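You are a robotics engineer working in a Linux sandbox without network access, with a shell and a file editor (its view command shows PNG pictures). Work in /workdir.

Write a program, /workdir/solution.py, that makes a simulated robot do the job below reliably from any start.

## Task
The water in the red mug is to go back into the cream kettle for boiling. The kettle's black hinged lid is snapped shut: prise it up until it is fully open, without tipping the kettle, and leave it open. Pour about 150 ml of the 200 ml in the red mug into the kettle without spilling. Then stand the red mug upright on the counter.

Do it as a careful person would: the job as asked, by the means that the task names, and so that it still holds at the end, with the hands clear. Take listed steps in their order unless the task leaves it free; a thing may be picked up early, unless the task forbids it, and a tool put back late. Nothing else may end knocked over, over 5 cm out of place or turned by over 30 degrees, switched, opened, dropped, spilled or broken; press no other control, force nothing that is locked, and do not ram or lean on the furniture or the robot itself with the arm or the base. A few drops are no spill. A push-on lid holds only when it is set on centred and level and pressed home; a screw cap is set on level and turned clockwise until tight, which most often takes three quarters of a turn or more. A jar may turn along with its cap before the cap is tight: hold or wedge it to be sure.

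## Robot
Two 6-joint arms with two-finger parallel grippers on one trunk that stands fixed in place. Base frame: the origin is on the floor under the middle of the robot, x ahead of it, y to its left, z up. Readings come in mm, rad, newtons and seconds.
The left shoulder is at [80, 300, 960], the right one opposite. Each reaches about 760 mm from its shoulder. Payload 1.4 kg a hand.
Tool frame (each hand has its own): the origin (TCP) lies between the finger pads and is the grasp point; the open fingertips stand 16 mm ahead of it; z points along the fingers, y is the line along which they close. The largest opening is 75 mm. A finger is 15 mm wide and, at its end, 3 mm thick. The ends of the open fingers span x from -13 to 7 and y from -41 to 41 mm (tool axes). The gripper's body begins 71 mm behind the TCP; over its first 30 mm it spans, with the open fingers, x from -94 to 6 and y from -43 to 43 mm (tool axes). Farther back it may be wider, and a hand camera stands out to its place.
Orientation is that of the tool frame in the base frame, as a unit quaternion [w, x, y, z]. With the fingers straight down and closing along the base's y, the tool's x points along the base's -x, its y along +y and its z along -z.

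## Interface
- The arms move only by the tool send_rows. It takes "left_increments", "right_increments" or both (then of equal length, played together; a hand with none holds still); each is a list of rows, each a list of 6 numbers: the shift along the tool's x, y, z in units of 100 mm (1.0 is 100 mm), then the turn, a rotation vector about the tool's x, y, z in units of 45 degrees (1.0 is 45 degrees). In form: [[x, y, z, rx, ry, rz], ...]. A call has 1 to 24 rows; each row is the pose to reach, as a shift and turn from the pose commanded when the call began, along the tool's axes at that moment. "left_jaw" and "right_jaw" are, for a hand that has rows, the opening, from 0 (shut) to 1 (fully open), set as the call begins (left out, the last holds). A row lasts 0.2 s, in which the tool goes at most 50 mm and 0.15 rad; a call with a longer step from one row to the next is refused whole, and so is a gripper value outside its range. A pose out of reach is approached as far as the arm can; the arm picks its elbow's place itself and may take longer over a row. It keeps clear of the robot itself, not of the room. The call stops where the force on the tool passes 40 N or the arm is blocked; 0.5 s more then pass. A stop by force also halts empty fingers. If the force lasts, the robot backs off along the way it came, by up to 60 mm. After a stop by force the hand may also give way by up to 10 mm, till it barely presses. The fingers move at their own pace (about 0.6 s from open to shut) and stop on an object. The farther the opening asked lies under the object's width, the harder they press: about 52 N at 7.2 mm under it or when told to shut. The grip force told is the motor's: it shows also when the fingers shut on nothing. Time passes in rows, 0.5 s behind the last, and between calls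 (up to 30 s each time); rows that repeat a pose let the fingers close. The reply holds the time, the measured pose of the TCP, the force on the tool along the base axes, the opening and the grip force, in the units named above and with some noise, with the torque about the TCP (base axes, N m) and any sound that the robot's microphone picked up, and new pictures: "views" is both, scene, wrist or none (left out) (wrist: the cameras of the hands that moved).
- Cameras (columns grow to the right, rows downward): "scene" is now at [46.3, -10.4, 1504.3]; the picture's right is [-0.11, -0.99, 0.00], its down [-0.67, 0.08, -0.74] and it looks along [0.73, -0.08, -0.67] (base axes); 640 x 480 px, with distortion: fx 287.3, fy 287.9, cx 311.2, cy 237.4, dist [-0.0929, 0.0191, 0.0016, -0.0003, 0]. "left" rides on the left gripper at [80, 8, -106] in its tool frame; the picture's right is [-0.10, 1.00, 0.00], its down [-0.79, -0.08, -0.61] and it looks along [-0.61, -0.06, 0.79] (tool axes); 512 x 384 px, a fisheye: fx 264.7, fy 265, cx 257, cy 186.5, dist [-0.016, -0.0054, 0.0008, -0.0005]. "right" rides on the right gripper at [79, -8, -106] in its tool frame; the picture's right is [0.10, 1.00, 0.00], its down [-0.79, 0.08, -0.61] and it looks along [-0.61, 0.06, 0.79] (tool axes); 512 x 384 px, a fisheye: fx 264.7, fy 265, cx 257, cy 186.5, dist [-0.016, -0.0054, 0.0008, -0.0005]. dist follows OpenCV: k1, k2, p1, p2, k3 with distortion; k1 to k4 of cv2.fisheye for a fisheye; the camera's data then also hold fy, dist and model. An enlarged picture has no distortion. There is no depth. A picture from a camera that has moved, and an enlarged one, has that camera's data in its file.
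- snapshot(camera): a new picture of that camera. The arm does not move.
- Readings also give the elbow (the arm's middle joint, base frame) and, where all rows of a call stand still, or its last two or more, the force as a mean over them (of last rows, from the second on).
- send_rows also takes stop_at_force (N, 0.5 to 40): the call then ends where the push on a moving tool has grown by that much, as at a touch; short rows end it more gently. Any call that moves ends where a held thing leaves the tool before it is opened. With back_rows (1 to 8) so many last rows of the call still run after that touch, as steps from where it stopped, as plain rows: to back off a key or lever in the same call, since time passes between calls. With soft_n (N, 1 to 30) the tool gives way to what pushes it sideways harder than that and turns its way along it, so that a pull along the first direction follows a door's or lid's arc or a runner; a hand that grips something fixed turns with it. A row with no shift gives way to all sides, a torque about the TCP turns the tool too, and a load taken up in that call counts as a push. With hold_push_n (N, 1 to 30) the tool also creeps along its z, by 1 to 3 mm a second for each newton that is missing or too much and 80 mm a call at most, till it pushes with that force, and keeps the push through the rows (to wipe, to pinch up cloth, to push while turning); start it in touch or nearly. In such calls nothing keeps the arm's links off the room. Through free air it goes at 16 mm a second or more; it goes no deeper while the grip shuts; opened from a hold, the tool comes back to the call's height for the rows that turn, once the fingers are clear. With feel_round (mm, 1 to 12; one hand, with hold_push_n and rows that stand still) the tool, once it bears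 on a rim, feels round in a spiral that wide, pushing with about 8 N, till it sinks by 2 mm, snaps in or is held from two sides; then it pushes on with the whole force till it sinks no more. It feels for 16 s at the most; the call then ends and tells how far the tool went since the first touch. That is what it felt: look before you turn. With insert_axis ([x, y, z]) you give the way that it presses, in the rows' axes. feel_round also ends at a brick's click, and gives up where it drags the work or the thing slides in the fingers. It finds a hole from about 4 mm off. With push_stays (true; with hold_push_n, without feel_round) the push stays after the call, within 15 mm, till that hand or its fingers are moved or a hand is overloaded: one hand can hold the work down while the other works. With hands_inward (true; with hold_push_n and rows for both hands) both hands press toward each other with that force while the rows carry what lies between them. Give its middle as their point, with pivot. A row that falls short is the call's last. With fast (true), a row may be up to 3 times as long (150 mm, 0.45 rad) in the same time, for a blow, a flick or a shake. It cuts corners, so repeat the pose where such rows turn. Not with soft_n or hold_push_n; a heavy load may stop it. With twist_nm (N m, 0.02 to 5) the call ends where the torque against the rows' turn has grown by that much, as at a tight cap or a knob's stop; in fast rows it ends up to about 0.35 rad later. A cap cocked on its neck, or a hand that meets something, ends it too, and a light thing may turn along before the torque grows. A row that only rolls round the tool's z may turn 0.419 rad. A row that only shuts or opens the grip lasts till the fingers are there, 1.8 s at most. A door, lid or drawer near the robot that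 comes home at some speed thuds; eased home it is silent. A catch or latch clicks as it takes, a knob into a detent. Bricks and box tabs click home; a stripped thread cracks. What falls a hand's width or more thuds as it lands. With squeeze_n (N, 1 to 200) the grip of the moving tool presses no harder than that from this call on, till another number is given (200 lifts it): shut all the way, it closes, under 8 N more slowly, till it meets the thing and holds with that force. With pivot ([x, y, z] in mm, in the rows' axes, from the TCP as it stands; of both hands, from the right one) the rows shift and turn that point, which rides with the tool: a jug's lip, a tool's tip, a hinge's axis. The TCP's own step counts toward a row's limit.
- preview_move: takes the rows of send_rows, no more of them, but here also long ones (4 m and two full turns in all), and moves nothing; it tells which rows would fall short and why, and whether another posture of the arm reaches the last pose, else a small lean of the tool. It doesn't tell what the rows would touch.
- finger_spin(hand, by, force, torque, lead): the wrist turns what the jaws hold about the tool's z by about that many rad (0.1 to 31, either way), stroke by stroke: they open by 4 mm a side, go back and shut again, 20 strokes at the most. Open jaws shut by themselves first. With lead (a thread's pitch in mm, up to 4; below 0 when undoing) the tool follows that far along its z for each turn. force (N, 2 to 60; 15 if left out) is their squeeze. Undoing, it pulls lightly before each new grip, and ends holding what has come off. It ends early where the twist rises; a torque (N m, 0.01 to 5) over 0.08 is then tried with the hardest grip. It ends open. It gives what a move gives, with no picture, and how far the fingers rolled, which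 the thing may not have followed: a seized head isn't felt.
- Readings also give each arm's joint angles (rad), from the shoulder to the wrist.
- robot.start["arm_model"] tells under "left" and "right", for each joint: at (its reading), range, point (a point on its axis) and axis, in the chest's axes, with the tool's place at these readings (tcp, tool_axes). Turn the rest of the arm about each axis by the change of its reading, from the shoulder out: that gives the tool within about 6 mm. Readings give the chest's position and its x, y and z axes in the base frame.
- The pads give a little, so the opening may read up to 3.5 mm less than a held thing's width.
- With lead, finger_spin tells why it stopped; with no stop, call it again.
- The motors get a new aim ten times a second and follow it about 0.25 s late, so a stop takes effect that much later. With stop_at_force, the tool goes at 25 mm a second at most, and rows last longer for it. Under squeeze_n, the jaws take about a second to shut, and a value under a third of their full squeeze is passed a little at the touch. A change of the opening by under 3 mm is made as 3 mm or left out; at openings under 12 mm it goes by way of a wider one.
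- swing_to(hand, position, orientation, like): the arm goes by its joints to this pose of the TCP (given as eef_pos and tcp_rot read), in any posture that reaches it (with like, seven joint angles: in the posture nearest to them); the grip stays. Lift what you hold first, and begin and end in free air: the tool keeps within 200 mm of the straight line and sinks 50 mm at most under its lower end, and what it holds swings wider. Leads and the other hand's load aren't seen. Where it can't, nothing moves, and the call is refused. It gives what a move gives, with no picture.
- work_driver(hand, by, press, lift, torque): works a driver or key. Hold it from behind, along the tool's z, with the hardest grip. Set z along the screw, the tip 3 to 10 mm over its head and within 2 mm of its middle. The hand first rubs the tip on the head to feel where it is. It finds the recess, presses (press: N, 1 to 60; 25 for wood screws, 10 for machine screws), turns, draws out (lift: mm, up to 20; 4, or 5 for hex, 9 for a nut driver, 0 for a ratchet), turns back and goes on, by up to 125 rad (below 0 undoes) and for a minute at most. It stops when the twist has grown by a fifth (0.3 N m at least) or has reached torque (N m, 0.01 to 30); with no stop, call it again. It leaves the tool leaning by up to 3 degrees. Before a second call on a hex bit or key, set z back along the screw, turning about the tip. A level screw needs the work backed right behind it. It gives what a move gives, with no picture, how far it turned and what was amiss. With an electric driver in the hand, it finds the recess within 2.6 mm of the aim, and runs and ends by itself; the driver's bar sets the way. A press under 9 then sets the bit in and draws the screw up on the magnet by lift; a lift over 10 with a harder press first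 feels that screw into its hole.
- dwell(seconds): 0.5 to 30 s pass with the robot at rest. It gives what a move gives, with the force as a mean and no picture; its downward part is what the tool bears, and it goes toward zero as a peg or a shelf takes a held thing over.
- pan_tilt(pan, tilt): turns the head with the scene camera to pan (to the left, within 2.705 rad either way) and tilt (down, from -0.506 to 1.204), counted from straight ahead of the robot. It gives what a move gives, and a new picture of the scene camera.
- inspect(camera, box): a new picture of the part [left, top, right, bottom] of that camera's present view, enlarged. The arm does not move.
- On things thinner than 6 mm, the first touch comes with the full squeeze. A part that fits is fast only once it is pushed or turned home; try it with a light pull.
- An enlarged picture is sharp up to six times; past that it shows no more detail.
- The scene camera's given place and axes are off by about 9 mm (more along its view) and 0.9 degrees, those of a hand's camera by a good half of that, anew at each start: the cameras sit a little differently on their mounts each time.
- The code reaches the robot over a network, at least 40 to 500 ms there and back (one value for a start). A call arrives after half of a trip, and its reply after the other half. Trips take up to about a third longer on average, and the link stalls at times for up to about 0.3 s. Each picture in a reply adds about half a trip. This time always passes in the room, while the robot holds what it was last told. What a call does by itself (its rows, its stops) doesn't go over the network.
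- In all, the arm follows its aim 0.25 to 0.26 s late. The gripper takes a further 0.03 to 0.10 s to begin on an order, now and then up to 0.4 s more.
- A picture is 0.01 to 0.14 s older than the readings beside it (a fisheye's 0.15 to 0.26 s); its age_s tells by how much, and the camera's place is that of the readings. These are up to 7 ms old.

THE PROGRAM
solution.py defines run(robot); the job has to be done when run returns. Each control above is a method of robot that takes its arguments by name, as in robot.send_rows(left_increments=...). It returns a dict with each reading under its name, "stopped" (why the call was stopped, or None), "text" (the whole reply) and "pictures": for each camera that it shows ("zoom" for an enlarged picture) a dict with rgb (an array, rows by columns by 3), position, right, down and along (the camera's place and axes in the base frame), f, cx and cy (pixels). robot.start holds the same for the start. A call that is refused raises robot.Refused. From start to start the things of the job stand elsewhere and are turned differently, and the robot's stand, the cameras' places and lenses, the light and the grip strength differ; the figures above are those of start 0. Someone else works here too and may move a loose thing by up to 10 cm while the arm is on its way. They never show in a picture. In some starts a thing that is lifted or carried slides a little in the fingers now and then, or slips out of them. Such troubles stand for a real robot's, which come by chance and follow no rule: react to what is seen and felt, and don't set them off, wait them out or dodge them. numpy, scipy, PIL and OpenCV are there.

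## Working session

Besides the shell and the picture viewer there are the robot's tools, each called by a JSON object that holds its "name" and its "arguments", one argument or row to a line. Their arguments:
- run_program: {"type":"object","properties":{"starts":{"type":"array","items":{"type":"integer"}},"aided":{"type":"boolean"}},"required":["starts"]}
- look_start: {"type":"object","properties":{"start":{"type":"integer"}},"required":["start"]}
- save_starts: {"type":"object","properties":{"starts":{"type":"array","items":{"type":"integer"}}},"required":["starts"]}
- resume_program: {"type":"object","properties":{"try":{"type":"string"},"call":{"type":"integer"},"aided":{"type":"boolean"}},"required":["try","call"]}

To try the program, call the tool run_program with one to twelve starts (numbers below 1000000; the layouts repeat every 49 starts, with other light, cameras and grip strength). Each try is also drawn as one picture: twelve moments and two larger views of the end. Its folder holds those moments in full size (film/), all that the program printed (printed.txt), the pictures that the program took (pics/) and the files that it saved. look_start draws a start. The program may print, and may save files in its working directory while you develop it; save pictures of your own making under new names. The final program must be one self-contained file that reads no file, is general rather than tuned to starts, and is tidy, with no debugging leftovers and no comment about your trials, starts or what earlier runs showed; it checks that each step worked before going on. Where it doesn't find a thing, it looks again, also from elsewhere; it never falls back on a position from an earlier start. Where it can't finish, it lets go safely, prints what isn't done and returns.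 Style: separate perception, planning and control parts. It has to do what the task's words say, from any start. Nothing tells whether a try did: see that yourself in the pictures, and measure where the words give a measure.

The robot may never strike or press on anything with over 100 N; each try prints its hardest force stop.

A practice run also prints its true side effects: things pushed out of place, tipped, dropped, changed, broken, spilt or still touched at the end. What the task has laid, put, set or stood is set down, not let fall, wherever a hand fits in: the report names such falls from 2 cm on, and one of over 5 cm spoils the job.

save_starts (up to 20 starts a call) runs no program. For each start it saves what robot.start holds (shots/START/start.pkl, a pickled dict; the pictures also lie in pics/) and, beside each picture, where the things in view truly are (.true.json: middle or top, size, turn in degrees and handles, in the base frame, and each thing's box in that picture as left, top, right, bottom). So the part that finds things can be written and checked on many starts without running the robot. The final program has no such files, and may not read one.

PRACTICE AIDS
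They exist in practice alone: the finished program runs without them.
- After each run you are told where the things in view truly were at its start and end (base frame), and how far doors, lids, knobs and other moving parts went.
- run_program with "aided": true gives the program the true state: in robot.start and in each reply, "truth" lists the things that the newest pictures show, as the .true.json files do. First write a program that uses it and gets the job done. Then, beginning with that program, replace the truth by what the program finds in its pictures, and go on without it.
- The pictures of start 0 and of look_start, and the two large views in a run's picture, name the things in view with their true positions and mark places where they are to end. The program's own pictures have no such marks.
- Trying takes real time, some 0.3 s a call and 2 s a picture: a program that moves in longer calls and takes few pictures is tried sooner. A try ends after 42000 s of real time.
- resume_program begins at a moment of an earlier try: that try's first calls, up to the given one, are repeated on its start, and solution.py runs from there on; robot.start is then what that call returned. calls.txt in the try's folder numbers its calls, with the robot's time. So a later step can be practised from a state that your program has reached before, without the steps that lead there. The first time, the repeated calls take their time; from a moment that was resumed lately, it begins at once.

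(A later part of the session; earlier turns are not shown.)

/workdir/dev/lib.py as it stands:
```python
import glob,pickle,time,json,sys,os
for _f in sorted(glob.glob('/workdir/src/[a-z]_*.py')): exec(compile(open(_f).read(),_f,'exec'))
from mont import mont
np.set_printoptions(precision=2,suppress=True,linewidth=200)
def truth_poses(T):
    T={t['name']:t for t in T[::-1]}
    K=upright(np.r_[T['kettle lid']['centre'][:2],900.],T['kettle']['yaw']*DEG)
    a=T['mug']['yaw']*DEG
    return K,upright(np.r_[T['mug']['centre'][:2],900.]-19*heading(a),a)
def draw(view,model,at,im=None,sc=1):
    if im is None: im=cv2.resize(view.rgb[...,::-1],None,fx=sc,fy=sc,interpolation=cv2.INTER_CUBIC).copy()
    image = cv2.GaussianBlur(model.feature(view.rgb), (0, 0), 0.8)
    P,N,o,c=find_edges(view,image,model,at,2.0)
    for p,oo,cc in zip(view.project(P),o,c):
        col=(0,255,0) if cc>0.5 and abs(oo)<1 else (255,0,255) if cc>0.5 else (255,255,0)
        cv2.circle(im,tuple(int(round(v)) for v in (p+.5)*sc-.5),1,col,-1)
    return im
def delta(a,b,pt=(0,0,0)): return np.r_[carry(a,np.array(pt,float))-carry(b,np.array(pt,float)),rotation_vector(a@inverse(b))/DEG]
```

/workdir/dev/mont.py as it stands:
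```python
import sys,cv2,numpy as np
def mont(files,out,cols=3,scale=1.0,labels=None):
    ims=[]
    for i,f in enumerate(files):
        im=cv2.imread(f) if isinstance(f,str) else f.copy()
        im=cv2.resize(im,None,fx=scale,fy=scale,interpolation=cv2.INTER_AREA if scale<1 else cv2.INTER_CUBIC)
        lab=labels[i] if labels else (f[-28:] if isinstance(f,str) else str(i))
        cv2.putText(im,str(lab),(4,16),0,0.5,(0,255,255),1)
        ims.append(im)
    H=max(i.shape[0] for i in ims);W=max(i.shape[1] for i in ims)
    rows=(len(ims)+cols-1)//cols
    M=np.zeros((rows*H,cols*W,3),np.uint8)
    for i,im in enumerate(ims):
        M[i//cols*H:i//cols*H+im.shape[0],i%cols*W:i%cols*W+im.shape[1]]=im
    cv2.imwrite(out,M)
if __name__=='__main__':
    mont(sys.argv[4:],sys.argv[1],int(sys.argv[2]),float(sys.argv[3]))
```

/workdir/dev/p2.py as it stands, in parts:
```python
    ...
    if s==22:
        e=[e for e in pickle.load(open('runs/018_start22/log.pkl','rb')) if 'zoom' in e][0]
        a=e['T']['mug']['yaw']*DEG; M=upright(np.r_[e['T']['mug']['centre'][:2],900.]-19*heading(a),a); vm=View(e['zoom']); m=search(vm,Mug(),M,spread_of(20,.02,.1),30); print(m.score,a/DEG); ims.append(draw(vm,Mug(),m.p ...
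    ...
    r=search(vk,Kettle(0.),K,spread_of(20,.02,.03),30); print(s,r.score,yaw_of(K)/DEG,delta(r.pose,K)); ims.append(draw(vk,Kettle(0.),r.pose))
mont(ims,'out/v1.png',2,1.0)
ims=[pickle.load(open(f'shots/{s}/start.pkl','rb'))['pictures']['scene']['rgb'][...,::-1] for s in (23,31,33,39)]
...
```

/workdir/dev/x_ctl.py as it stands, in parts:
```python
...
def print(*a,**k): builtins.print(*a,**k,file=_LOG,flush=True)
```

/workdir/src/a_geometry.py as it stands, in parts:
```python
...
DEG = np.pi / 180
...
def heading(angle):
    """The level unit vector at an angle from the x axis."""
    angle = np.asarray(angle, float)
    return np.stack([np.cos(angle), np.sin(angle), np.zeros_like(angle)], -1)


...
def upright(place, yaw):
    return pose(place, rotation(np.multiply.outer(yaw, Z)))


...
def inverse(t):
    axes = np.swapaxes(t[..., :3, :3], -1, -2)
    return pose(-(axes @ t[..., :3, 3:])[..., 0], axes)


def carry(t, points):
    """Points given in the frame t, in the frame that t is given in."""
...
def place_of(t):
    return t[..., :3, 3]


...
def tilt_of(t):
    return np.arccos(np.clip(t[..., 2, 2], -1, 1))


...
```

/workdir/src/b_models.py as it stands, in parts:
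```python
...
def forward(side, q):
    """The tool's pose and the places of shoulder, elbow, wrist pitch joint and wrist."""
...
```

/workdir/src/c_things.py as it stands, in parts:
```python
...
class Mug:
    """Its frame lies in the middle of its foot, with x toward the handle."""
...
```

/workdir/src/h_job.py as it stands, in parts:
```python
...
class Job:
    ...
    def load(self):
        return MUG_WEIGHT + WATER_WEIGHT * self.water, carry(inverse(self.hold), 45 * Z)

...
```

View /workdir/runs/020_start17/film.png

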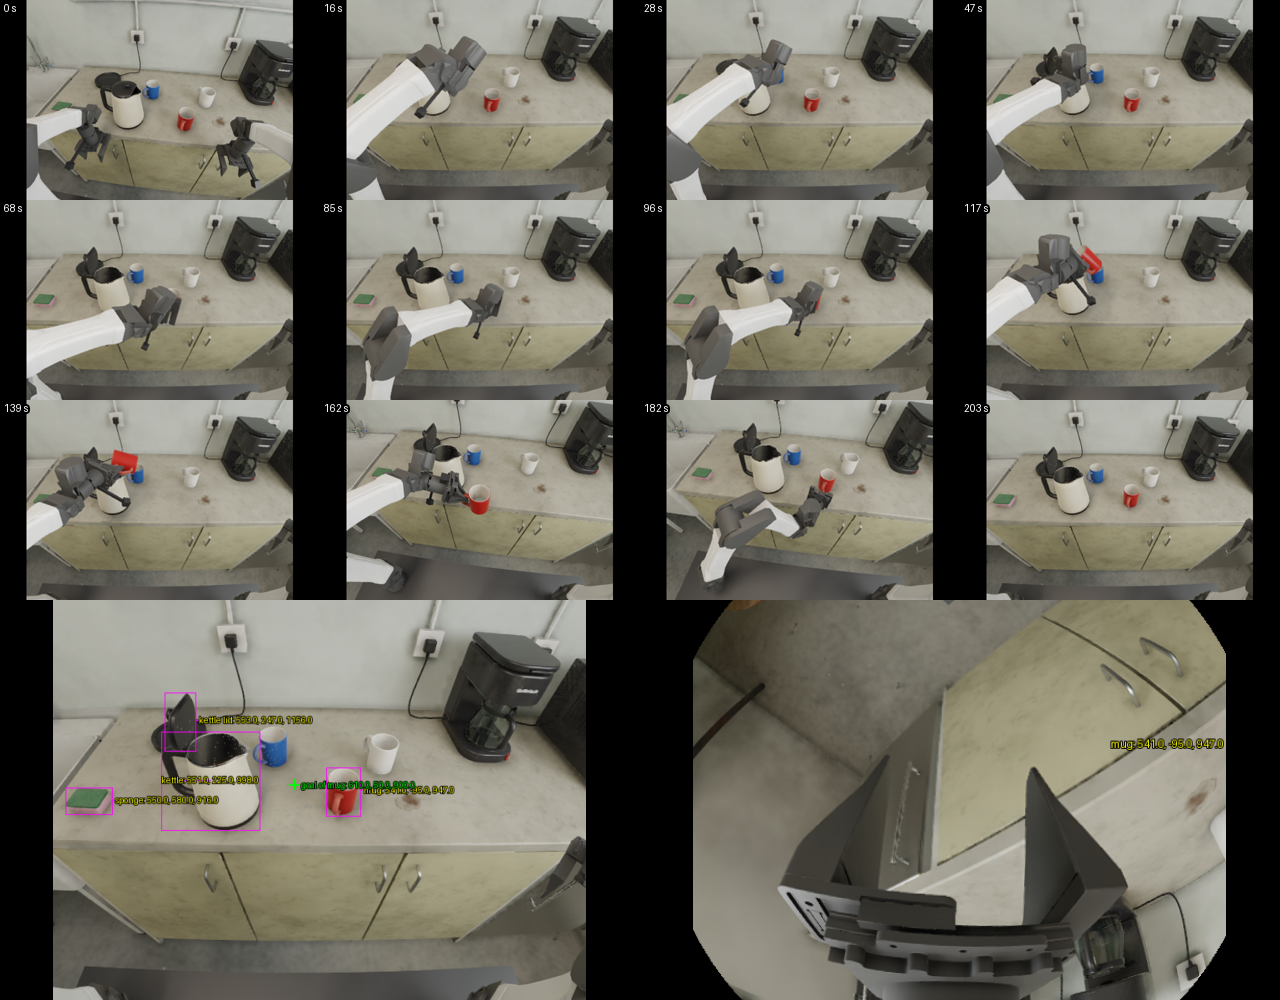

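```bash
cd /workdir; ls runs/020_start17/pics | grep png | tr '\n' ' '; cat > dev/v4.py <<'E'
from lib import *
L=pickle.load(open(sys.argv[1]+'/log.pkl','rb'))['looks']
lo,hi=float(sys.argv[2]),float(sys.argv[3]); ims=[]; last=None
for e in L:
    if lo<=e['clock']<=hi and (last is None or not np.array_equal(last,e['rgb'])):
        last=e['rgb']; im=e['rgb'][...,::-1].copy(); cv2.putText(im,f"{e['clock']:.0f}",(40,20),0,0.6,(0,255,255),1); ims.append(cv2.resize(im,(512,384)))
print(len(ims)); mont(ims,'out/v1.png',3,float(sys.argv[4]) if len(sys.argv)>4 else 1.0)
E
dev/r v4 runs/020_start17 115 165; grep -v look runs/020_start36/trace.txt | cut -c1-190 | sed -n '8,70p'
```

```text
000_left.png 000_right.png 000_scene.png 006_scene.png 007_zoom.png 008_zoom.png 011_zoom.png 012_left.png 017_left.png 022_left.png 031_left.png 039_scene.png 040_zoom.png 041_zoom.png 044_zoom.png 045_left.png 051_left.png 054_left.png 059_left.png 070_left.png 076_left.png 080_left.png 085_left.png 091_left.png 098_left.png 104_left.png 106_left.png 117_left.png 119_scene.png 120_zoom.png 122_left.png 139_scene.png 140_zoom.png 141_zoom.png 6
47 < open_lid right 20 -1  K[515.  58.] y19.0 t0 lid 81.9 M[555.0, -196.0, 947.0] y-130.0 t0
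56 > survey
   standing Kettle 0.0 0.66 53
   standing Kettle 1.4 0.73 79
   lid_angle 82.0 [78. 70. 31. 25.] 0.73  K[515.  58.] y19.0 t0 lid 81.9 M[555.0, -196.0, 947.0] y-130.0 t0
   standing Mug 0 0.9 80
57 < survey K[516.  58.] 20 lid 82 M[ 576. -182.] -129 water 203  K[515.  58.] y19.0 t0 lid 81.9 M[555.0, -196.0, 947.0] y-130.0 t0
57 > pour_mug
57 > take mug 48.0
92 < take right width 12.9  K[515.  58.] y19.0 t0 lid 81.9 M[555.0, -195.0, 948.0] y-131.0 t0
   TEXT 98.0 ['stopped in row 9 (right hand): the held thing left the tool; the commanded pose is now the measured one']
98 > stand_mug
98 < stand_mug left [0. 0. 0. 0. 0. 0.]  K[515.  58.] y19.0 t0 lid 81.9 M[556.0, -213.0, 947.0] y-102.0 t0
98 ! pour_mug Trouble('the right arm was stopped: stopped in row 9 (right hand): the held thing left the tool; the commanded pose is now the measured one')  K[515.  58.] y19.0 t0 lid 81.9 M[
108 > survey
   standing Kettle 0.0 0.67 54
   standing Kettle 1.4 0.74 80
   lid_angle 82.0 [77. 66. 33. 26.] 0.72  K[515.  58.] y19.0 t0 lid 81.9 M[556.0, -213.0, 947.0] y-102.0 t0
   standing Mug 0 0.9 79
109 < survey K[516.  58.] 18 lid 82 M[ 569. -196.] -101 water 203  K[515.  58.] y19.0 t0 lid 81.9 M[556.0, -213.0, 947.0] y-102.0 t0
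109 > slide_mug
109 > take mug 26.0
134 < take right width 8.1  K[515.  58.] y19.0 t0 lid 81.9 M[557.0, -217.0, 948.0] y-102.0 t1
140 < slide_mug right goal [ 569. -196.] -131 pitch 45 left [-0.   0.   0.2 -0.1  0.1 -0.2]  K[515.  58.] y19.0 t0 lid 81.9 M[550.0, -209.0, 948.0] y-132.0 t1
148 > survey
   standing Kettle 0.0 0.66 53
   standing Kettle 1.4 0.74 80
   lid_angle 82.0 [77. 64. 34. 26.] 0.72  K[515.  58.] y19.0 t0 lid 81.9 M[550.0, -208.0, 947.0] y-133.0 t0
   standing Mug 0 0.9 79
150 < survey K[516.  58.] 18 lid 82 M[ 573. -195.] -132 water 203  K[515.  58.] y19.0 t0 lid 81.9 M[550.0, -208.0, 947.0] y-133.0 t0
150 > pour_mug
150 > take mug 48.0
185 < take right width 13.1  K[515.  58.] y19.0 t0 lid 81.9 M[552.0, -207.0, 948.0] y-133.0 t1
   hold [-1.1  1.4  2.9  0.   6.1  0.2] w 13.1 tilt 6.4 lag [ 4.8  1.2 -4.6  0.5 -0.5  0.2] true 10
   tilt 0.0->0.0 from est 1.8 true 4 off [4.4 1.9 9.9] right [80. 90. 15.]
   hold [-1.9  0.8  2.1 -0.   8.4  0.7] w 13.1 tilt 0.8 lag [ 2.8  1.   9.   1.  -1.8  0.2] true 4
   tilt 0.0->25.0 from est 0.6 true 4 off [0.8 0.6 1.5]
   hold [-1.5  0.7  2.4  0.2  8.4  0.7] w 13.1 tilt 23.4 lag [-1.1 -2.   3.9  1.5 -0.8  0.4] true 20
   tilt 25.0->38.0 from est 25.1 true 26 off [-0.1  0.3  1.5]
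   hold [-1.8  0.2  2.6  0.6  8.4  0.9] w 13.1 tilt 37.2 lag [ 0.2  1.5  1.1  0.5 -0.1 -0.2] true 38
   tilt 38.0->56.0 from est 38.4 true 38 off [-0.6 -1.2  1.7]
   hold [-2.   0.5  2.9  0.4  8.4  0.8] w 13.1 tilt 56.2 lag [-0.3  1.4 -0.4  0.   0.4  0.4] true 56
   tilt 56.0->65.6 from est 56.8 true 57 off [-1.3 -0.9 -1.7]
   hold [-1.7  0.8  3.4  0.3  8.4  0.9] w 12.9 tilt 65.2 lag [0.2 0.2 3.7 0.5 0.3 0.3] true 65
   tilt 65.6->70.6 from est 65.1 true 65 off [-0.2 -1.1  2.8]
   hold [-2.4  1.   3.2  0.4  8.3  0.8] w 12.9 tilt 70.4 lag [1.  1.1 0.2 0.1 0.3 0.6] true 70
   tilt 70.6->72.6 from est 70.2 true 70 off [-0.2  0.4 -1.3]
   tilt 70.6->0.0 from est 72.5 true 73 off [0.1 0.5 3.7]
247 > show_water
   hold [-1.8  1.5  1.7  1.8  9.9 -1.5] w 12.7 tilt 0.4 lag [ 2.8  0.4 10.9  1.  -1.9 -0.3] true 1
257 < show_water 46.181412007769964  K[515.  58.] y19.0 t0 lid 81.9 M[341.0, -56.0, 1022.0] y-127.0 t1
257 > stand_mug
276 < stand_mug left [-1.5 -1.4 55.7 -0.8 -8.4  0.1]  K[515.  58.] y19.0 t0 lid 81.9 M[550.0, -201.0, 1039.0] y-126.0 t35
276 < pour_mug   K[515.  58.] y19.0 t0 lid 81.9 M[550.0, -201.0, 1039.0] y-126.0 t35
291 > survey
   standing Kettle 0.0 0.67 53
   standing Kettle 1.4 0.75 83
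   lid_angle 82.0 [80. 73. 35. 25.] 0.73  K[515.  58.] y19.0 t0 lid 81.9 M[526.0, -212.0, 947.0] y-127.0 t0
   standing Mug 0 0.89 79
292 < survey K[516.  58.] 18 lid 82 M[ 547. -198.] -127 water 53  K[515.  58.] y19.0 t0 lid 81.9 M[526.0, -212.0, 947.0] y-127.0 t0
real 1842 calls 165
```

View /workdir/out/v1.png

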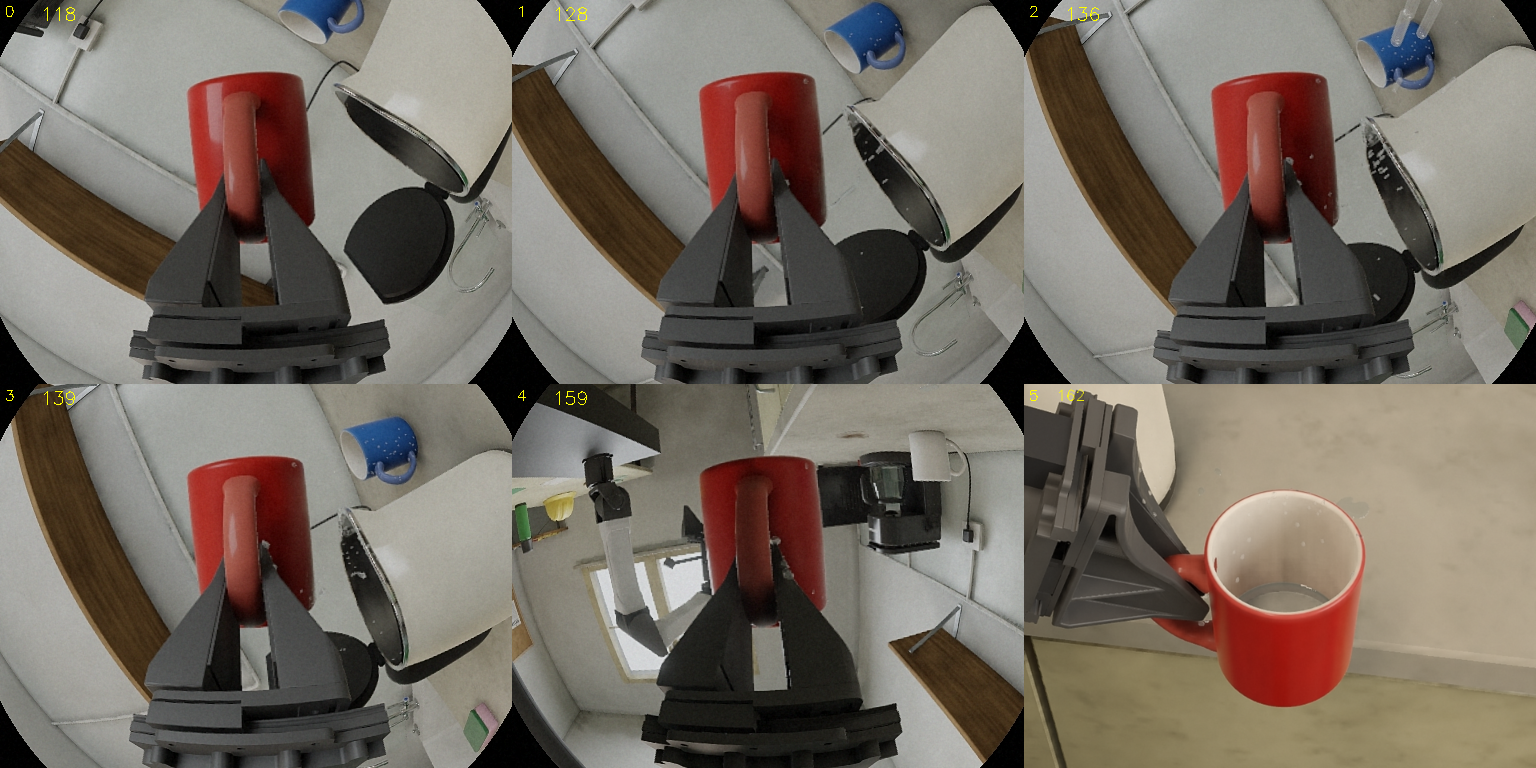

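```bash
cd /workdir; cat > dev/v5.py <<'E'
from lib import *
ims=[]
for r,names in (('020_start17',('091','098','104')),):
    for n in names:
        im=cv2.imread(f'runs/{r}/pics/{n}_left.png'); ims.append(cv2.resize(im[0:260,240:460],None,fx=2.4,fy=2.4,interpolation=cv2.INTER_CUBIC))
mont(ims,'out/v2.png',3,1.0)
E
dev/r v5; grep -v look runs/020_start12/trace.txt | cut -c1-190 | sed -n '12,80p' | grep -v standing; dev/r v4 runs/020_start36 218 240 0.9
```

```text
   lid_angle 82.0 [81. 72. 37. 36.] 0.69  K[499.  82.] y54.0 t0 lid 81.9 M[409.0, -200.0, 947.0] y93.0 t0
65 < survey K[500.  86.] 56 lid 82 M[ 423. -216.] 94 water 202  K[499.  82.] y54.0 t0 lid 81.9 M[409.0, -200.0, 947.0] y93.0 t0
65 > slide_mug
65 > take mug 26.0
98 < take right width 6.6  K[499.  82.] y54.0 t0 lid 81.9 M[410.0, -199.0, 948.0] y91.0 t2
103 < slide_mug right goal [ 423. -216.] 114 pitch 60 left [ 3.8  1.  -0.1  0.1 -1.1  0. ]  K[499.  82.] y54.0 t0 lid 81.9 M[410.0, -202.0, 948.0] y111.0 t1
114 > survey
   lid_angle 82.0 [84. 71. 37. 37.] 0.7  K[499.  82.] y54.0 t0 lid 81.9 M[412.0, -202.0, 947.0] y108.0 t0
115 < survey K[500.  86.] 56 lid 82 M[ 429. -217.] 109 water 202  K[499.  82.] y54.0 t0 lid 81.9 M[412.0, -202.0, 947.0] y108.0 t0
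115 > pour_mug
115 > take mug 48.0
167 < take left width 13.1  K[499.  82.] y54.0 t0 lid 81.9 M[412.0, -204.0, 948.0] y107.0 t1
177 > stand_mug
   TEXT 193.2 ['stops so far: 1', 'stopped in row 1 (left hand): the arm was blocked; the commanded pose is now the measured one']
193 ! stand_mug Trouble('the left arm was stopped: stopped in row 1 (left hand): the arm was blocked; the commanded pose is now the measured one')  K[499.  82.] y54.0 t0 lid 81.9 M[417.0, -2
193 ! pour_mug Trouble('the left arm was stopped: stopped in row 1 (left hand): the arm was blocked; the commanded pose is now the measured one')  K[499.  82.] y54.0 t0 lid 81.9 M[417.0, -21
   TEXT 194.6 ['stops so far: 1']
   TEXT 197.0 ['stops so far: 1']
   TEXT 199.8 ['stops so far: 1']
   TEXT 204.0 ['stops so far: 1']
   TEXT 207.9 ['stops so far: 1']
208 > survey
   TEXT 209.5 ['stops so far: 1']
   lid_angle 82.0 [82. 72. 37. 37.] 0.69  K[499.  82.] y54.0 t0 lid 81.9 M[401.0, -214.0, 947.0] y135.0 t0
210 < survey K[500.  86.] 56 lid 82 M[ 426. -224.] 137 water 202  K[499.  82.] y54.0 t0 lid 81.9 M[401.0, -214.0, 947.0] y135.0 t0
210 > pour_mug
210 > take mug 48.0
   TEXT 219.5 ['stops so far: 1']
   TEXT 221.6 ['stops so far: 1']
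   TEXT 224.6 ['stops so far: 1']
   TEXT 227.3 ['stops so far: 1']
   TEXT 228.5 ['stops so far: 1']
   TEXT 230.0 ['stops so far: 1']
   TEXT 232.0 ['stops so far: 1']
   TEXT 233.2 ['stops so far: 1']
   TEXT 234.4 ['stops so far: 1']
   TEXT 235.6 ['stops so far: 1']
   TEXT 237.0 ['stops so far: 1']
   TEXT 239.3 ['stops so far: 1']
   TEXT 240.5 ['stops so far: 1']
   TEXT 241.7 ['stops so far: 1']
   TEXT 242.8 ['stops so far: 1']
   TEXT 244.1 ['stops so far: 1']
   TEXT 245.4 ['stops so far: 1']
   TEXT 247.3 ['stops so far: 1']
   TEXT 248.5 ['stops so far: 1']
   TEXT 249.7 ['stops so far: 1']
   TEXT 250.9 ['stops so far: 1']
   TEXT 252.1 ['stops so far: 1']
   TEXT 253.6 ['stops so far: 1']
   TEXT 254.9 ['stops so far: 1']
   TEXT 256.2 ['stops so far: 1']
   TEXT 257.4 ['stops so far: 1']
   TEXT 259.9 ['stops so far: 1']
260 < take left width 12.9  K[499.  82.] y54.0 t0 lid 81.9 M[404.0, -218.0, 949.0] y136.0 t2
   TEXT 261.3 ['stops so far: 1']
   TEXT 262.8 ['stops so far: 1']
   TEXT 264.1 ['stops so far: 1']
   TEXT 265.2 ['stops so far: 1']
   TEXT 267.8 ['stops so far: 1']
   TEXT 269.1 ['stops so far: 1']
   hold [ 0.4 -1.1  0.2  1.1  6.1 -0.8] w 12.7 tilt 6.4 lag [ 1.1 -2.6  0.9 -0.8 -0.3 -0.1] true 11
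3
```

View /workdir/out/v2.png

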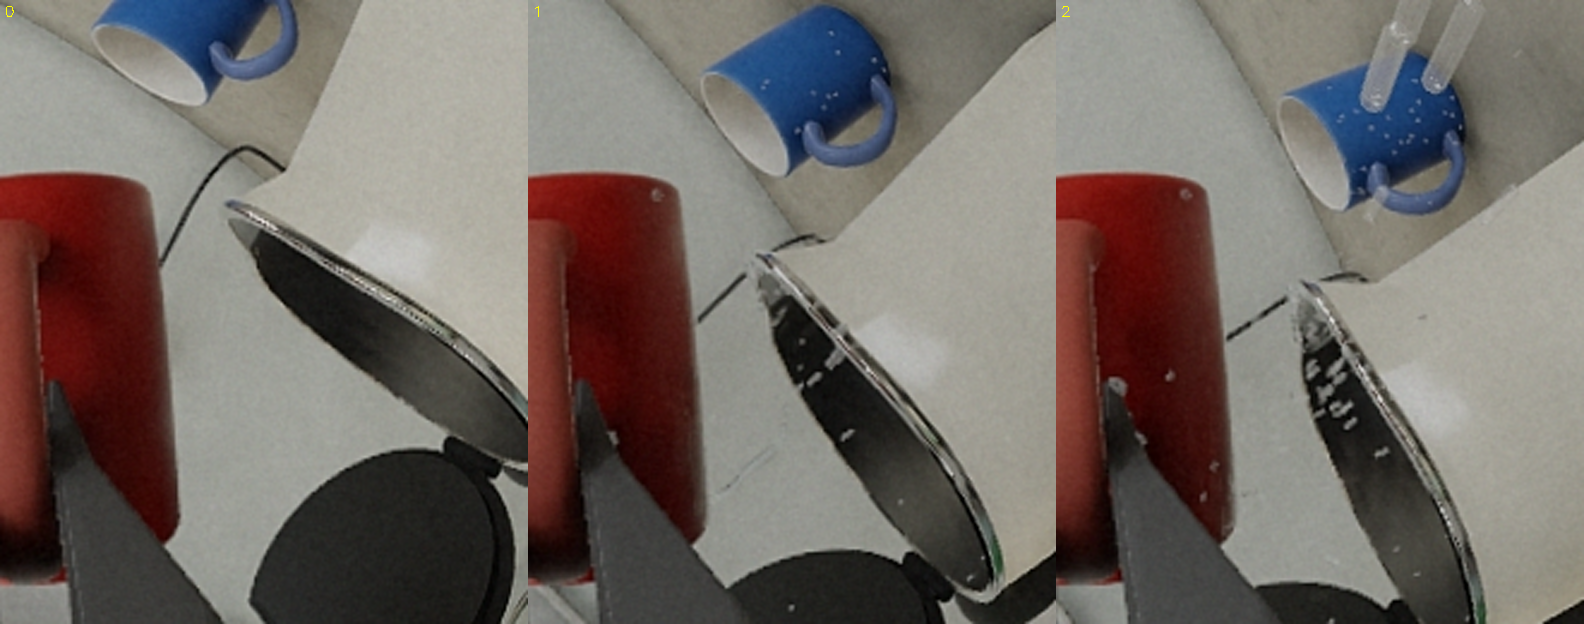

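View /workdir/out/v1.png

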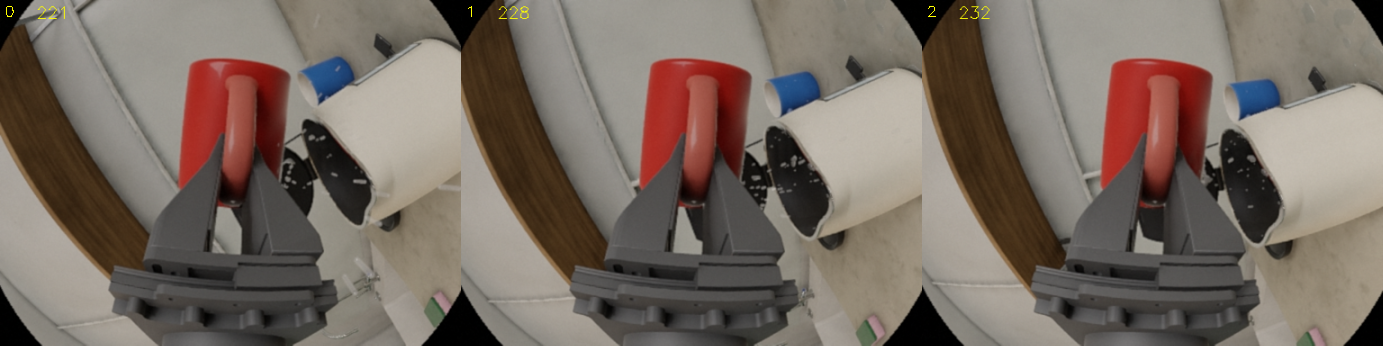

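```bash
cd /workdir; cat > dev/w2.py <<'E'
from lib import *
np.set_printoptions(precision=1)
for r in sys.argv[1:]:
    D=pickle.load(open(r+'/log.pkl','rb')); L=D['looks']
    for a,b in zip(L,L[1:]):
        if a['model']=='Mug' and b['model']=='Kettle' and a['clock']==b['clock'] and 'tag' not in a and 'tag' not in b:
            T=a['truth']; k=T['kettle']; K=upright(np.r_[k['centre'][:2],900.]-28.5*heading(k['yaw']*DEG),k['yaw']*DEG)
            rel=inverse(b['found'])@a['found']; c=carry(inverse(K),np.array(T['mug']['centre']))
            ring=carry(rel,Mug.BORE*heading(np.arange(360)*DEG)+95*Z); lip=ring[ring[:,2].argmin()]; foot=carry(rel,36*heading(np.arange(360)*DEG)); foot=foot[foot[:,2].argmin()]
            print(r[5:],round(a['clock']),'tilt',round(tilt_of(rel)/DEG,1),T['mug']['tilt'],'centre est-true',carry(rel,np.array([19,0,47.]))-c,'lip',lip,'foot',foot)
E
dev/r w2 runs/020_start17 runs/020_start36 runs/020_start12
cat > dev/w3.py <<'E'
from lib import *
np.set_printoptions(precision=1)
S=pickle.load(open(sys.argv[1]+'/log.pkl','rb'))['sent']
for i,e in enumerate(S):
    if int(sys.argv[2])<=i<=int(sys.argv[3]):
        T=lambda q: forward(e['side'],q)[0]
        print(i,e['side'][0],'aim',place_of(T(e['aim'])),'q-aim',delta(T(e['q']),T(e['aim']))[:3],(e['q']-e['aim'])/DEG,'cmd-q',(e['cmd']-e['q'])/DEG,'W',round(e['load'][0],1),'F',np.array(e['F']))
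E
dev/r w3 runs/020_start17 84 95;  dev/r w3 runs/020_start36 149 162; grep -n "tilt \|show_water" runs/020_start12/trace.txt | grep -v hold | cut -c1-150
```

```text
020_start17 105 tilt 3.8 2 centre est-true [-11.   23.8  -2. ] lip [-179.8  -53.   256.3] foot [-181.   -47.8  161.4]
020_start17 112 tilt 23.1 24 centre est-true [ 0.9  3.3 -0.3] lip [-68.6 -35.5 270. ] foot [-104.4  -41.8  182.2]
020_start17 118 tilt 37.1 38 centre est-true [ 2.2 -2.6 -0.7] lip [-42.4  -6.4 277.4] foot [-97.4 -19.2 201. ]
020_start17 128 tilt 55.7 56 centre est-true [ 3.8 -4.1  0.2] lip [-29.3  -4.9 255.6] foot [-106.3  -16.8  201.3]
020_start17 136 tilt 66.4 67 centre est-true [ 4.8 -3.7  1. ] lip [-27.1  -1.3 246.7] foot [-112.6  -15.5  207.8]
020_start17 139 tilt 71.7 72 centre est-true [ 4.5 -3.4  1. ] lip [-27.9   0.2 241.6] foot [-116.3  -15.6  210.8]
020_start36 198 tilt 1.6 4 centre est-true [-2.7 -2.5  5.8] lip [ -13.6 -147.1  274.4] foot [ -15.1 -147.7  179.5]
020_start36 205 tilt 19.4 20 centre est-true [ 9.8 -1.8 -0.9] lip [-17.1 -80.4 276.8] foot [ -20.7 -110.9  186.9]
020_start36 211 tilt 37.9 38 centre est-true [ 6.7 -2.3  2. ] lip [-19.5 -30.9 281.7] foot [-29.1 -87.6 206. ]
020_start36 221 tilt 56.2 56 centre est-true [7.2 0.1 1.6] lip [-14.4 -17.  256.3] foot [-28.7 -94.1 202.6]
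020_start36 228 tilt 65.1 65 centre est-true [6.8 0.1 1.4] lip [-14.8 -16.  253.8] foot [ -30.1 -100.4  212.9]
020_start36 232 tilt 70.2 70 centre est-true [ 6.4 -0.7  1.1] lip [-13.2 -13.4 245.2] foot [ -29.6 -100.9  212.1]
020_start12 276 tilt 2.2 3 centre est-true [ -0.4   2.1 -12. ] lip [-205.2  -85.4  256.2] foot [-203.5  -83.3  161.2]
020_start12 285 tilt 24.2 25 centre est-true [ 0.7  5.  -0. ] lip [-69.9 -23.7 278.4] foot [-107.3  -30.9  191.3]
020_start12 296 tilt 37.1 38 centre est-true [1.4 1.8 0.5] lip [-42.2 -21.  267. ] foot [-96.8 -36.  190.7]
020_start12 310 tilt 55.6 57 centre est-true [2.4 7.5 0.7] lip [-29.7  -3.3 253.7] foot [-104.4  -25.2  199.2]
020_start12 320 tilt 66.2 67 centre est-true [1.8 9.6 1.5] lip [-26.7  -6.4 250. ] foot [-108.   -36.   210.7]
020_start12 325 tilt 70.6 71 centre est-true [2.9 6.4 0.3] lip [-25.4  -8.3 245.2] foot [-108.4  -41.1  212.7]
84 l aim [ 359.4   74.1 1036.2] q-aim [-2.3  1.2  2. ] [ 0.1 -0.9  0.7 -0.6 -0.  -0.9] cmd-q [ 0.2 -0.7 -0.8 -3.1 -3.   0.3] W 3.5 F [-3.6  0.2 -4.5]
85 l aim [ 480.2  -84.5 1017.1] q-aim [0.5 2.8 7.4] [ 0.5 -1.4  1.3 -1.3 -0.9 -0.7] cmd-q [-0.2 -0.8 -1.6 -4.3  1.3  0.1] W 3.5 F [-4.1  5.8 -5.9]
86 l aim [ 480.2  -84.5 1017.1] q-aim [0.6 2.7 7.5] [ 0.5 -1.5  1.5 -1.7 -1.  -0.7] cmd-q [-0.2 -0.8 -1.9 -4.   1.4 -0. ] W 3.5 F [-4.5  4.5 -4.3]
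87 l aim [478.3 -84.  997.6] q-aim [ 1.2  2.4 13.5] [ 0.6 -1.6  0.3  0.1 -0.9 -1.2] cmd-q [-0.3 -0.6 -0.5 -6.3  0.1  0.5] W 3.5 F [ 0.6  1.2 -0.4]
88 l aim [478.3 -84.  997.6] q-aim [0.2 1.3 0.9] [ 0.2 -0.1  0.3 -0.6 -0.2  0.1] cmd-q [-0.3 -0.8 -0.8 -5.7  0.2  0.2] W 3.5 F [ 1.7 -0.7 -2.5]
89 l aim [478.3 -84.  977.2] q-aim [ 0.5 -0.2  2. ] [ 0.  -0.1 -0.2  0.  -0.   0.1] cmd-q [-0.2 -0.8 -0.3 -6.3 -0.   0.2] W 3.5 F [ 0.   0.6 -0.5]
90 l aim [478.3 -84.  977.2] q-aim [-0.5  0.9 -7. ] [-0.1  0.5  0.1  0.3  0.4  0.2] cmd-q [-0.1 -1.  -0.2 -4.8 -0.3  0.1] W 2.3 F [-1.3  1.4 -0.3]
91 l aim [478.3 -84.  977.2] q-aim [ -2.    3.5 -20.6] [0.  0.9 0.8 1.8 0.1 0.1] cmd-q [-0.2 -0.8 -0.5 -4.6  0.   0.2] W 1.2 F [-1.8  1.9 -0.6]
92 l aim [478.3 -84.  977.2] q-aim [ -2.6   5.  -29.6] [0.  1.2 1.  3.1 0.2 0.2] cmd-q [-0.2 -0.7 -0.3 -4.2  0.1  0. ] W 0.0 F [ 1.2 -1.4 -0.5]
93 l aim [478.3 -84.  973.1] q-aim [ -2.4   5.  -25.8] [0.1 0.8 0.9 3.4 0.2 0.2] cmd-q [-0.2 -0.2 -0.2 -4.5  0.1  0. ] W 0.0 F [ 0.2 -1.2  0. ]
94 l aim [475.9 -79.  947.3] q-aim [-0.1  0.3 -0.5] [-0.  -0.1 -0.   0.4  0.1 -0.1] cmd-q [ 0.   0.1  0.  -0.4 -0.1  0.1] W 0.0 F [-1.4  1.  -0.7]
95 l aim [475.9 -79.  947.3] q-aim [ 0.3  0.7 -0.6] [ 0.  -0.  -0.   0.3  0.2 -0.1] cmd-q [-0.   0.   0.  -0.3 -0.2  0.1] W 0.0 F [-0.7 -0.3 -0.9]
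149 r aim [ 530.1 -230.8 1010.5] q-aim [-2.8  0.3 -0.7] [ 0.1 -0.6  0.9 -0.4 -0.2  0.3] cmd-q [-0.  -0.6 -1.4 -3.8  1.6 -0.1] W 3.5 F [-7.9  2.6 -5.7]
150 r aim [ 530.1 -230.8 1010.5] q-aim [-2.7  0.3 -0.5] [ 0.1 -0.7  0.9 -0.3 -0.4  0.3] cmd-q [-0.1 -0.6 -1.4 -3.9  1.7 -0.1] W 3.5 F [-5.   1.5 -5.7]
151 r aim [ 532.4 -229.   983.5] q-aim [ 0.1 -4.5 38.6] [-0.5 -3.2 -0.5 -3.7 -0.3  0.3] cmd-q [ 0.6  2.   0.2 -0.7 -0.8 -0.1] W 3.5 F [-2.7 -2.5  7.3]
152 r aim [ 532.4 -229.   983.5] q-aim [-0.6 -4.3 38.4] [-0.7 -2.7 -0.7 -5.   0.2  1.1] cmd-q [ 1.1  3.5  0.8  3.5 -1.1 -1.2] W 3.5 F [-8.3 -4.  11.7]
153 r aim [ 532.4 -229.   983.5] q-aim [-0.1 -2.7 36.6] [-0.3 -3.  -0.6 -3.4  0.1 -0.2] cmd-q [ 1.3  3.8  1.3  5.4 -1.2 -0.8] W 3.5 F [-4.3 -5.4 14. ]
154 r aim [ 532.4 -229.   983.5] q-aim [-0.8 -2.3 36.7] [-0.3 -2.9 -0.5 -4.1  0.2 -0. ] cmd-q [ 1.6  3.7  1.6  6.  -1.4 -0.8] W 3.5 F [-5.9 -4.4 15.7]
155 r aim [ 532.4 -229.   983.5] q-aim [-0.7 -2.1 36.7] [-0.3 -2.9 -0.5 -4.   0.2 -0.1] cmd-q [ 1.8  3.7  1.6  6.  -1.5 -0.7] W 3.5 F [-6.3 -6.1 15.3]
156 r aim [ 532.8 -229.1  963.4] q-aim [-2.4 -1.3 54.7] [-0.3 -5.3 -0.4 -4.2  0.1  1.1] cmd-q [ 1.8  6.1  1.6  6.2 -1.4 -1.9] W 3.5 F [-13.4  -5.2  25.6]
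157 r aim [ 532.8 -229.1  963.4] q-aim [-2.1 -1.3 53.3] [-0.3 -5.  -0.5 -4.2  0.2  1.1] cmd-q [ 1.8  6.2  2.   7.5 -1.3 -1.9] W 2.3 F [-12.7  -4.   26.9]
158 r aim [ 532.8 -229.1  963.4] q-aim [-2.  -1.1 52.9] [-0.3 -5.1 -0.5 -4.   0.2  1. ] cmd-q [ 1.8  6.7  2.2  8.7 -0.9 -1.8] W 1.2 F [-11.5  -6.7  28. ]
159 r aim [ 532.8 -229.1  963.4] q-aim [-2.  -1.3 51.5] [-0.3 -5.1 -0.4 -3.5  0.1  1. ] cmd-q [ 1.8  7.1  2.4  9.5 -0.6 -1.8] W 0.0 F [-11.6  -5.6  27.6]
160 r aim [ 532.9 -229.1  959.4] q-aim [-2.  -1.3 55.5] [-0.3 -5.9 -0.5 -2.8  0.2  1. ] cmd-q [ 1.8  7.9  2.5  8.8 -0.7 -1.8] W 0.0 F [-14.2  -4.4  29.9]
161 r aim [ 530.9 -230.4 1014.9] q-aim [-0.5 -0.8  9.3] [-0.3 -1.  -0.6  0.3  0.7  1. ] cmd-q [ 0.3  1.   0.6  1.4 -0.7 -1. ] W 0.0 F [ 1.  -2.   1.4]
162 r aim [ 530.9 -230.4 1014.9] q-aim [-1.7 -0.4  9.4] [-0.4 -1.  -0.7  0.2  1.5  0.8] cmd-q [ 0.4  1.   0.7  1.5 -1.5 -0.8] W 0.0 F [ 0.5  0.4 -0.7]
101:   tilt 0.0->0.0 from est 1.0 true 3 off [ 0.6 -5.   5.8] left [20. 90. 15.]
110:   tilt 0.0->25.0 from est 0.3 true 2 off [ 0.  -0.5 -0.8]
121:   tilt 25.0->38.0 from est 25.0 true 26 off [-0.6 -0.8 -2.4]
129:   tilt 38.0->56.0 from est 38.0 true 39 off [-1.3 -1.6 -0.9]
141:   tilt 56.0->65.8 from est 56.0 true 57 off [-0.2  0.9  0.2]
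148:   tilt 65.8->70.8 from est 66.2 true 67 off [ 0.6 -1.1  0.6]
154:   tilt 70.8->72.8 from est 70.6 true 71 off [ 5.7 -2.7 -0.8]
160:   tilt 70.8->0.0 from est 73.1 true 74 off [0.4 0.4 3.5]
163:342 > show_water
171:352 < show_water 38.48451000647496  K[499.  82.] y54.0 t0 lid 81.9 M[344.0, -23.0, 1027.0] y112.0 t3
```

```bash
cd /workdir; ls; ls src dev runs; wc -l src/*.py; cat dev/mk.sh; cat dev/r
```

```text
dev
out
pics
runs
shots
solution.py
src
start0
dev:
base.py
camerr.pkl
e1.py
e2.py
e3.py
e4.py
e5.py
e6.py
e7.py
fingers.py
j1.py
jm.py
jm2.py
layouts.py
lib.py
mk.sh
mont.py
mot0.py
p1.py
p2.py
p3.py
q1.py
q2.py
q3.py
q4.py
r
s1.py
s2.py
s3.py
s4.py
s5.py
s6.py
s7.py
s8.py
shape.py
shape2.py
summ.py
t1.py
t2.py
t3.py
t4.py
t5.py
t6.py
t7.py
v1.py
v2.py
v3.py
v4.py
v5.py
w1.py
w2.py
w3.py
x_ctl.py
x_dbg.py

runs:
002_start1
005_start5
006_start17
007_start7
008_start0
008_start1
008_start12
008_start13
008_start18
008_start29
008_start3
008_start4
008_start5
008_start6
008_start7
008_start9
009_start17
010_start17
011_start17
012_start12
012_start29
012_start3
012_start41
012_start45
012_start6
013_start1
013_start29
013_start3
013_start41
013_start45
013_start5
013_start6
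013_start9
014_start12
014_start17
014_start29
015_start12
015_start29
015_start45
015_start6
016_start12
016_start29
016_start6
017_start12
018_start17
018_start21
018_start22
018_start47
019_start21
019_start44
019_start45
020_start12
020_start17
020_start36

src:
a_geometry.py
b_models.py
c_things.py
d_percept.py
e_plan.py
g_control.py
h_job.py
  163 src/a_geometry.py
  149 src/b_models.py
  192 src/c_things.py
  272 src/d_percept.py
  361 src/e_plan.py
  220 src/g_control.py
  292 src/h_job.py
 1649 total
#!/bin/bash
cat /workdir/src/[a-h]_*.py /workdir/dev/x_dbg.py /workdir/dev/$1 > /workdir/solution.py
#!/bin/bash
cd /workdir; exec python3 dev/$1.py "${@:2}"
```

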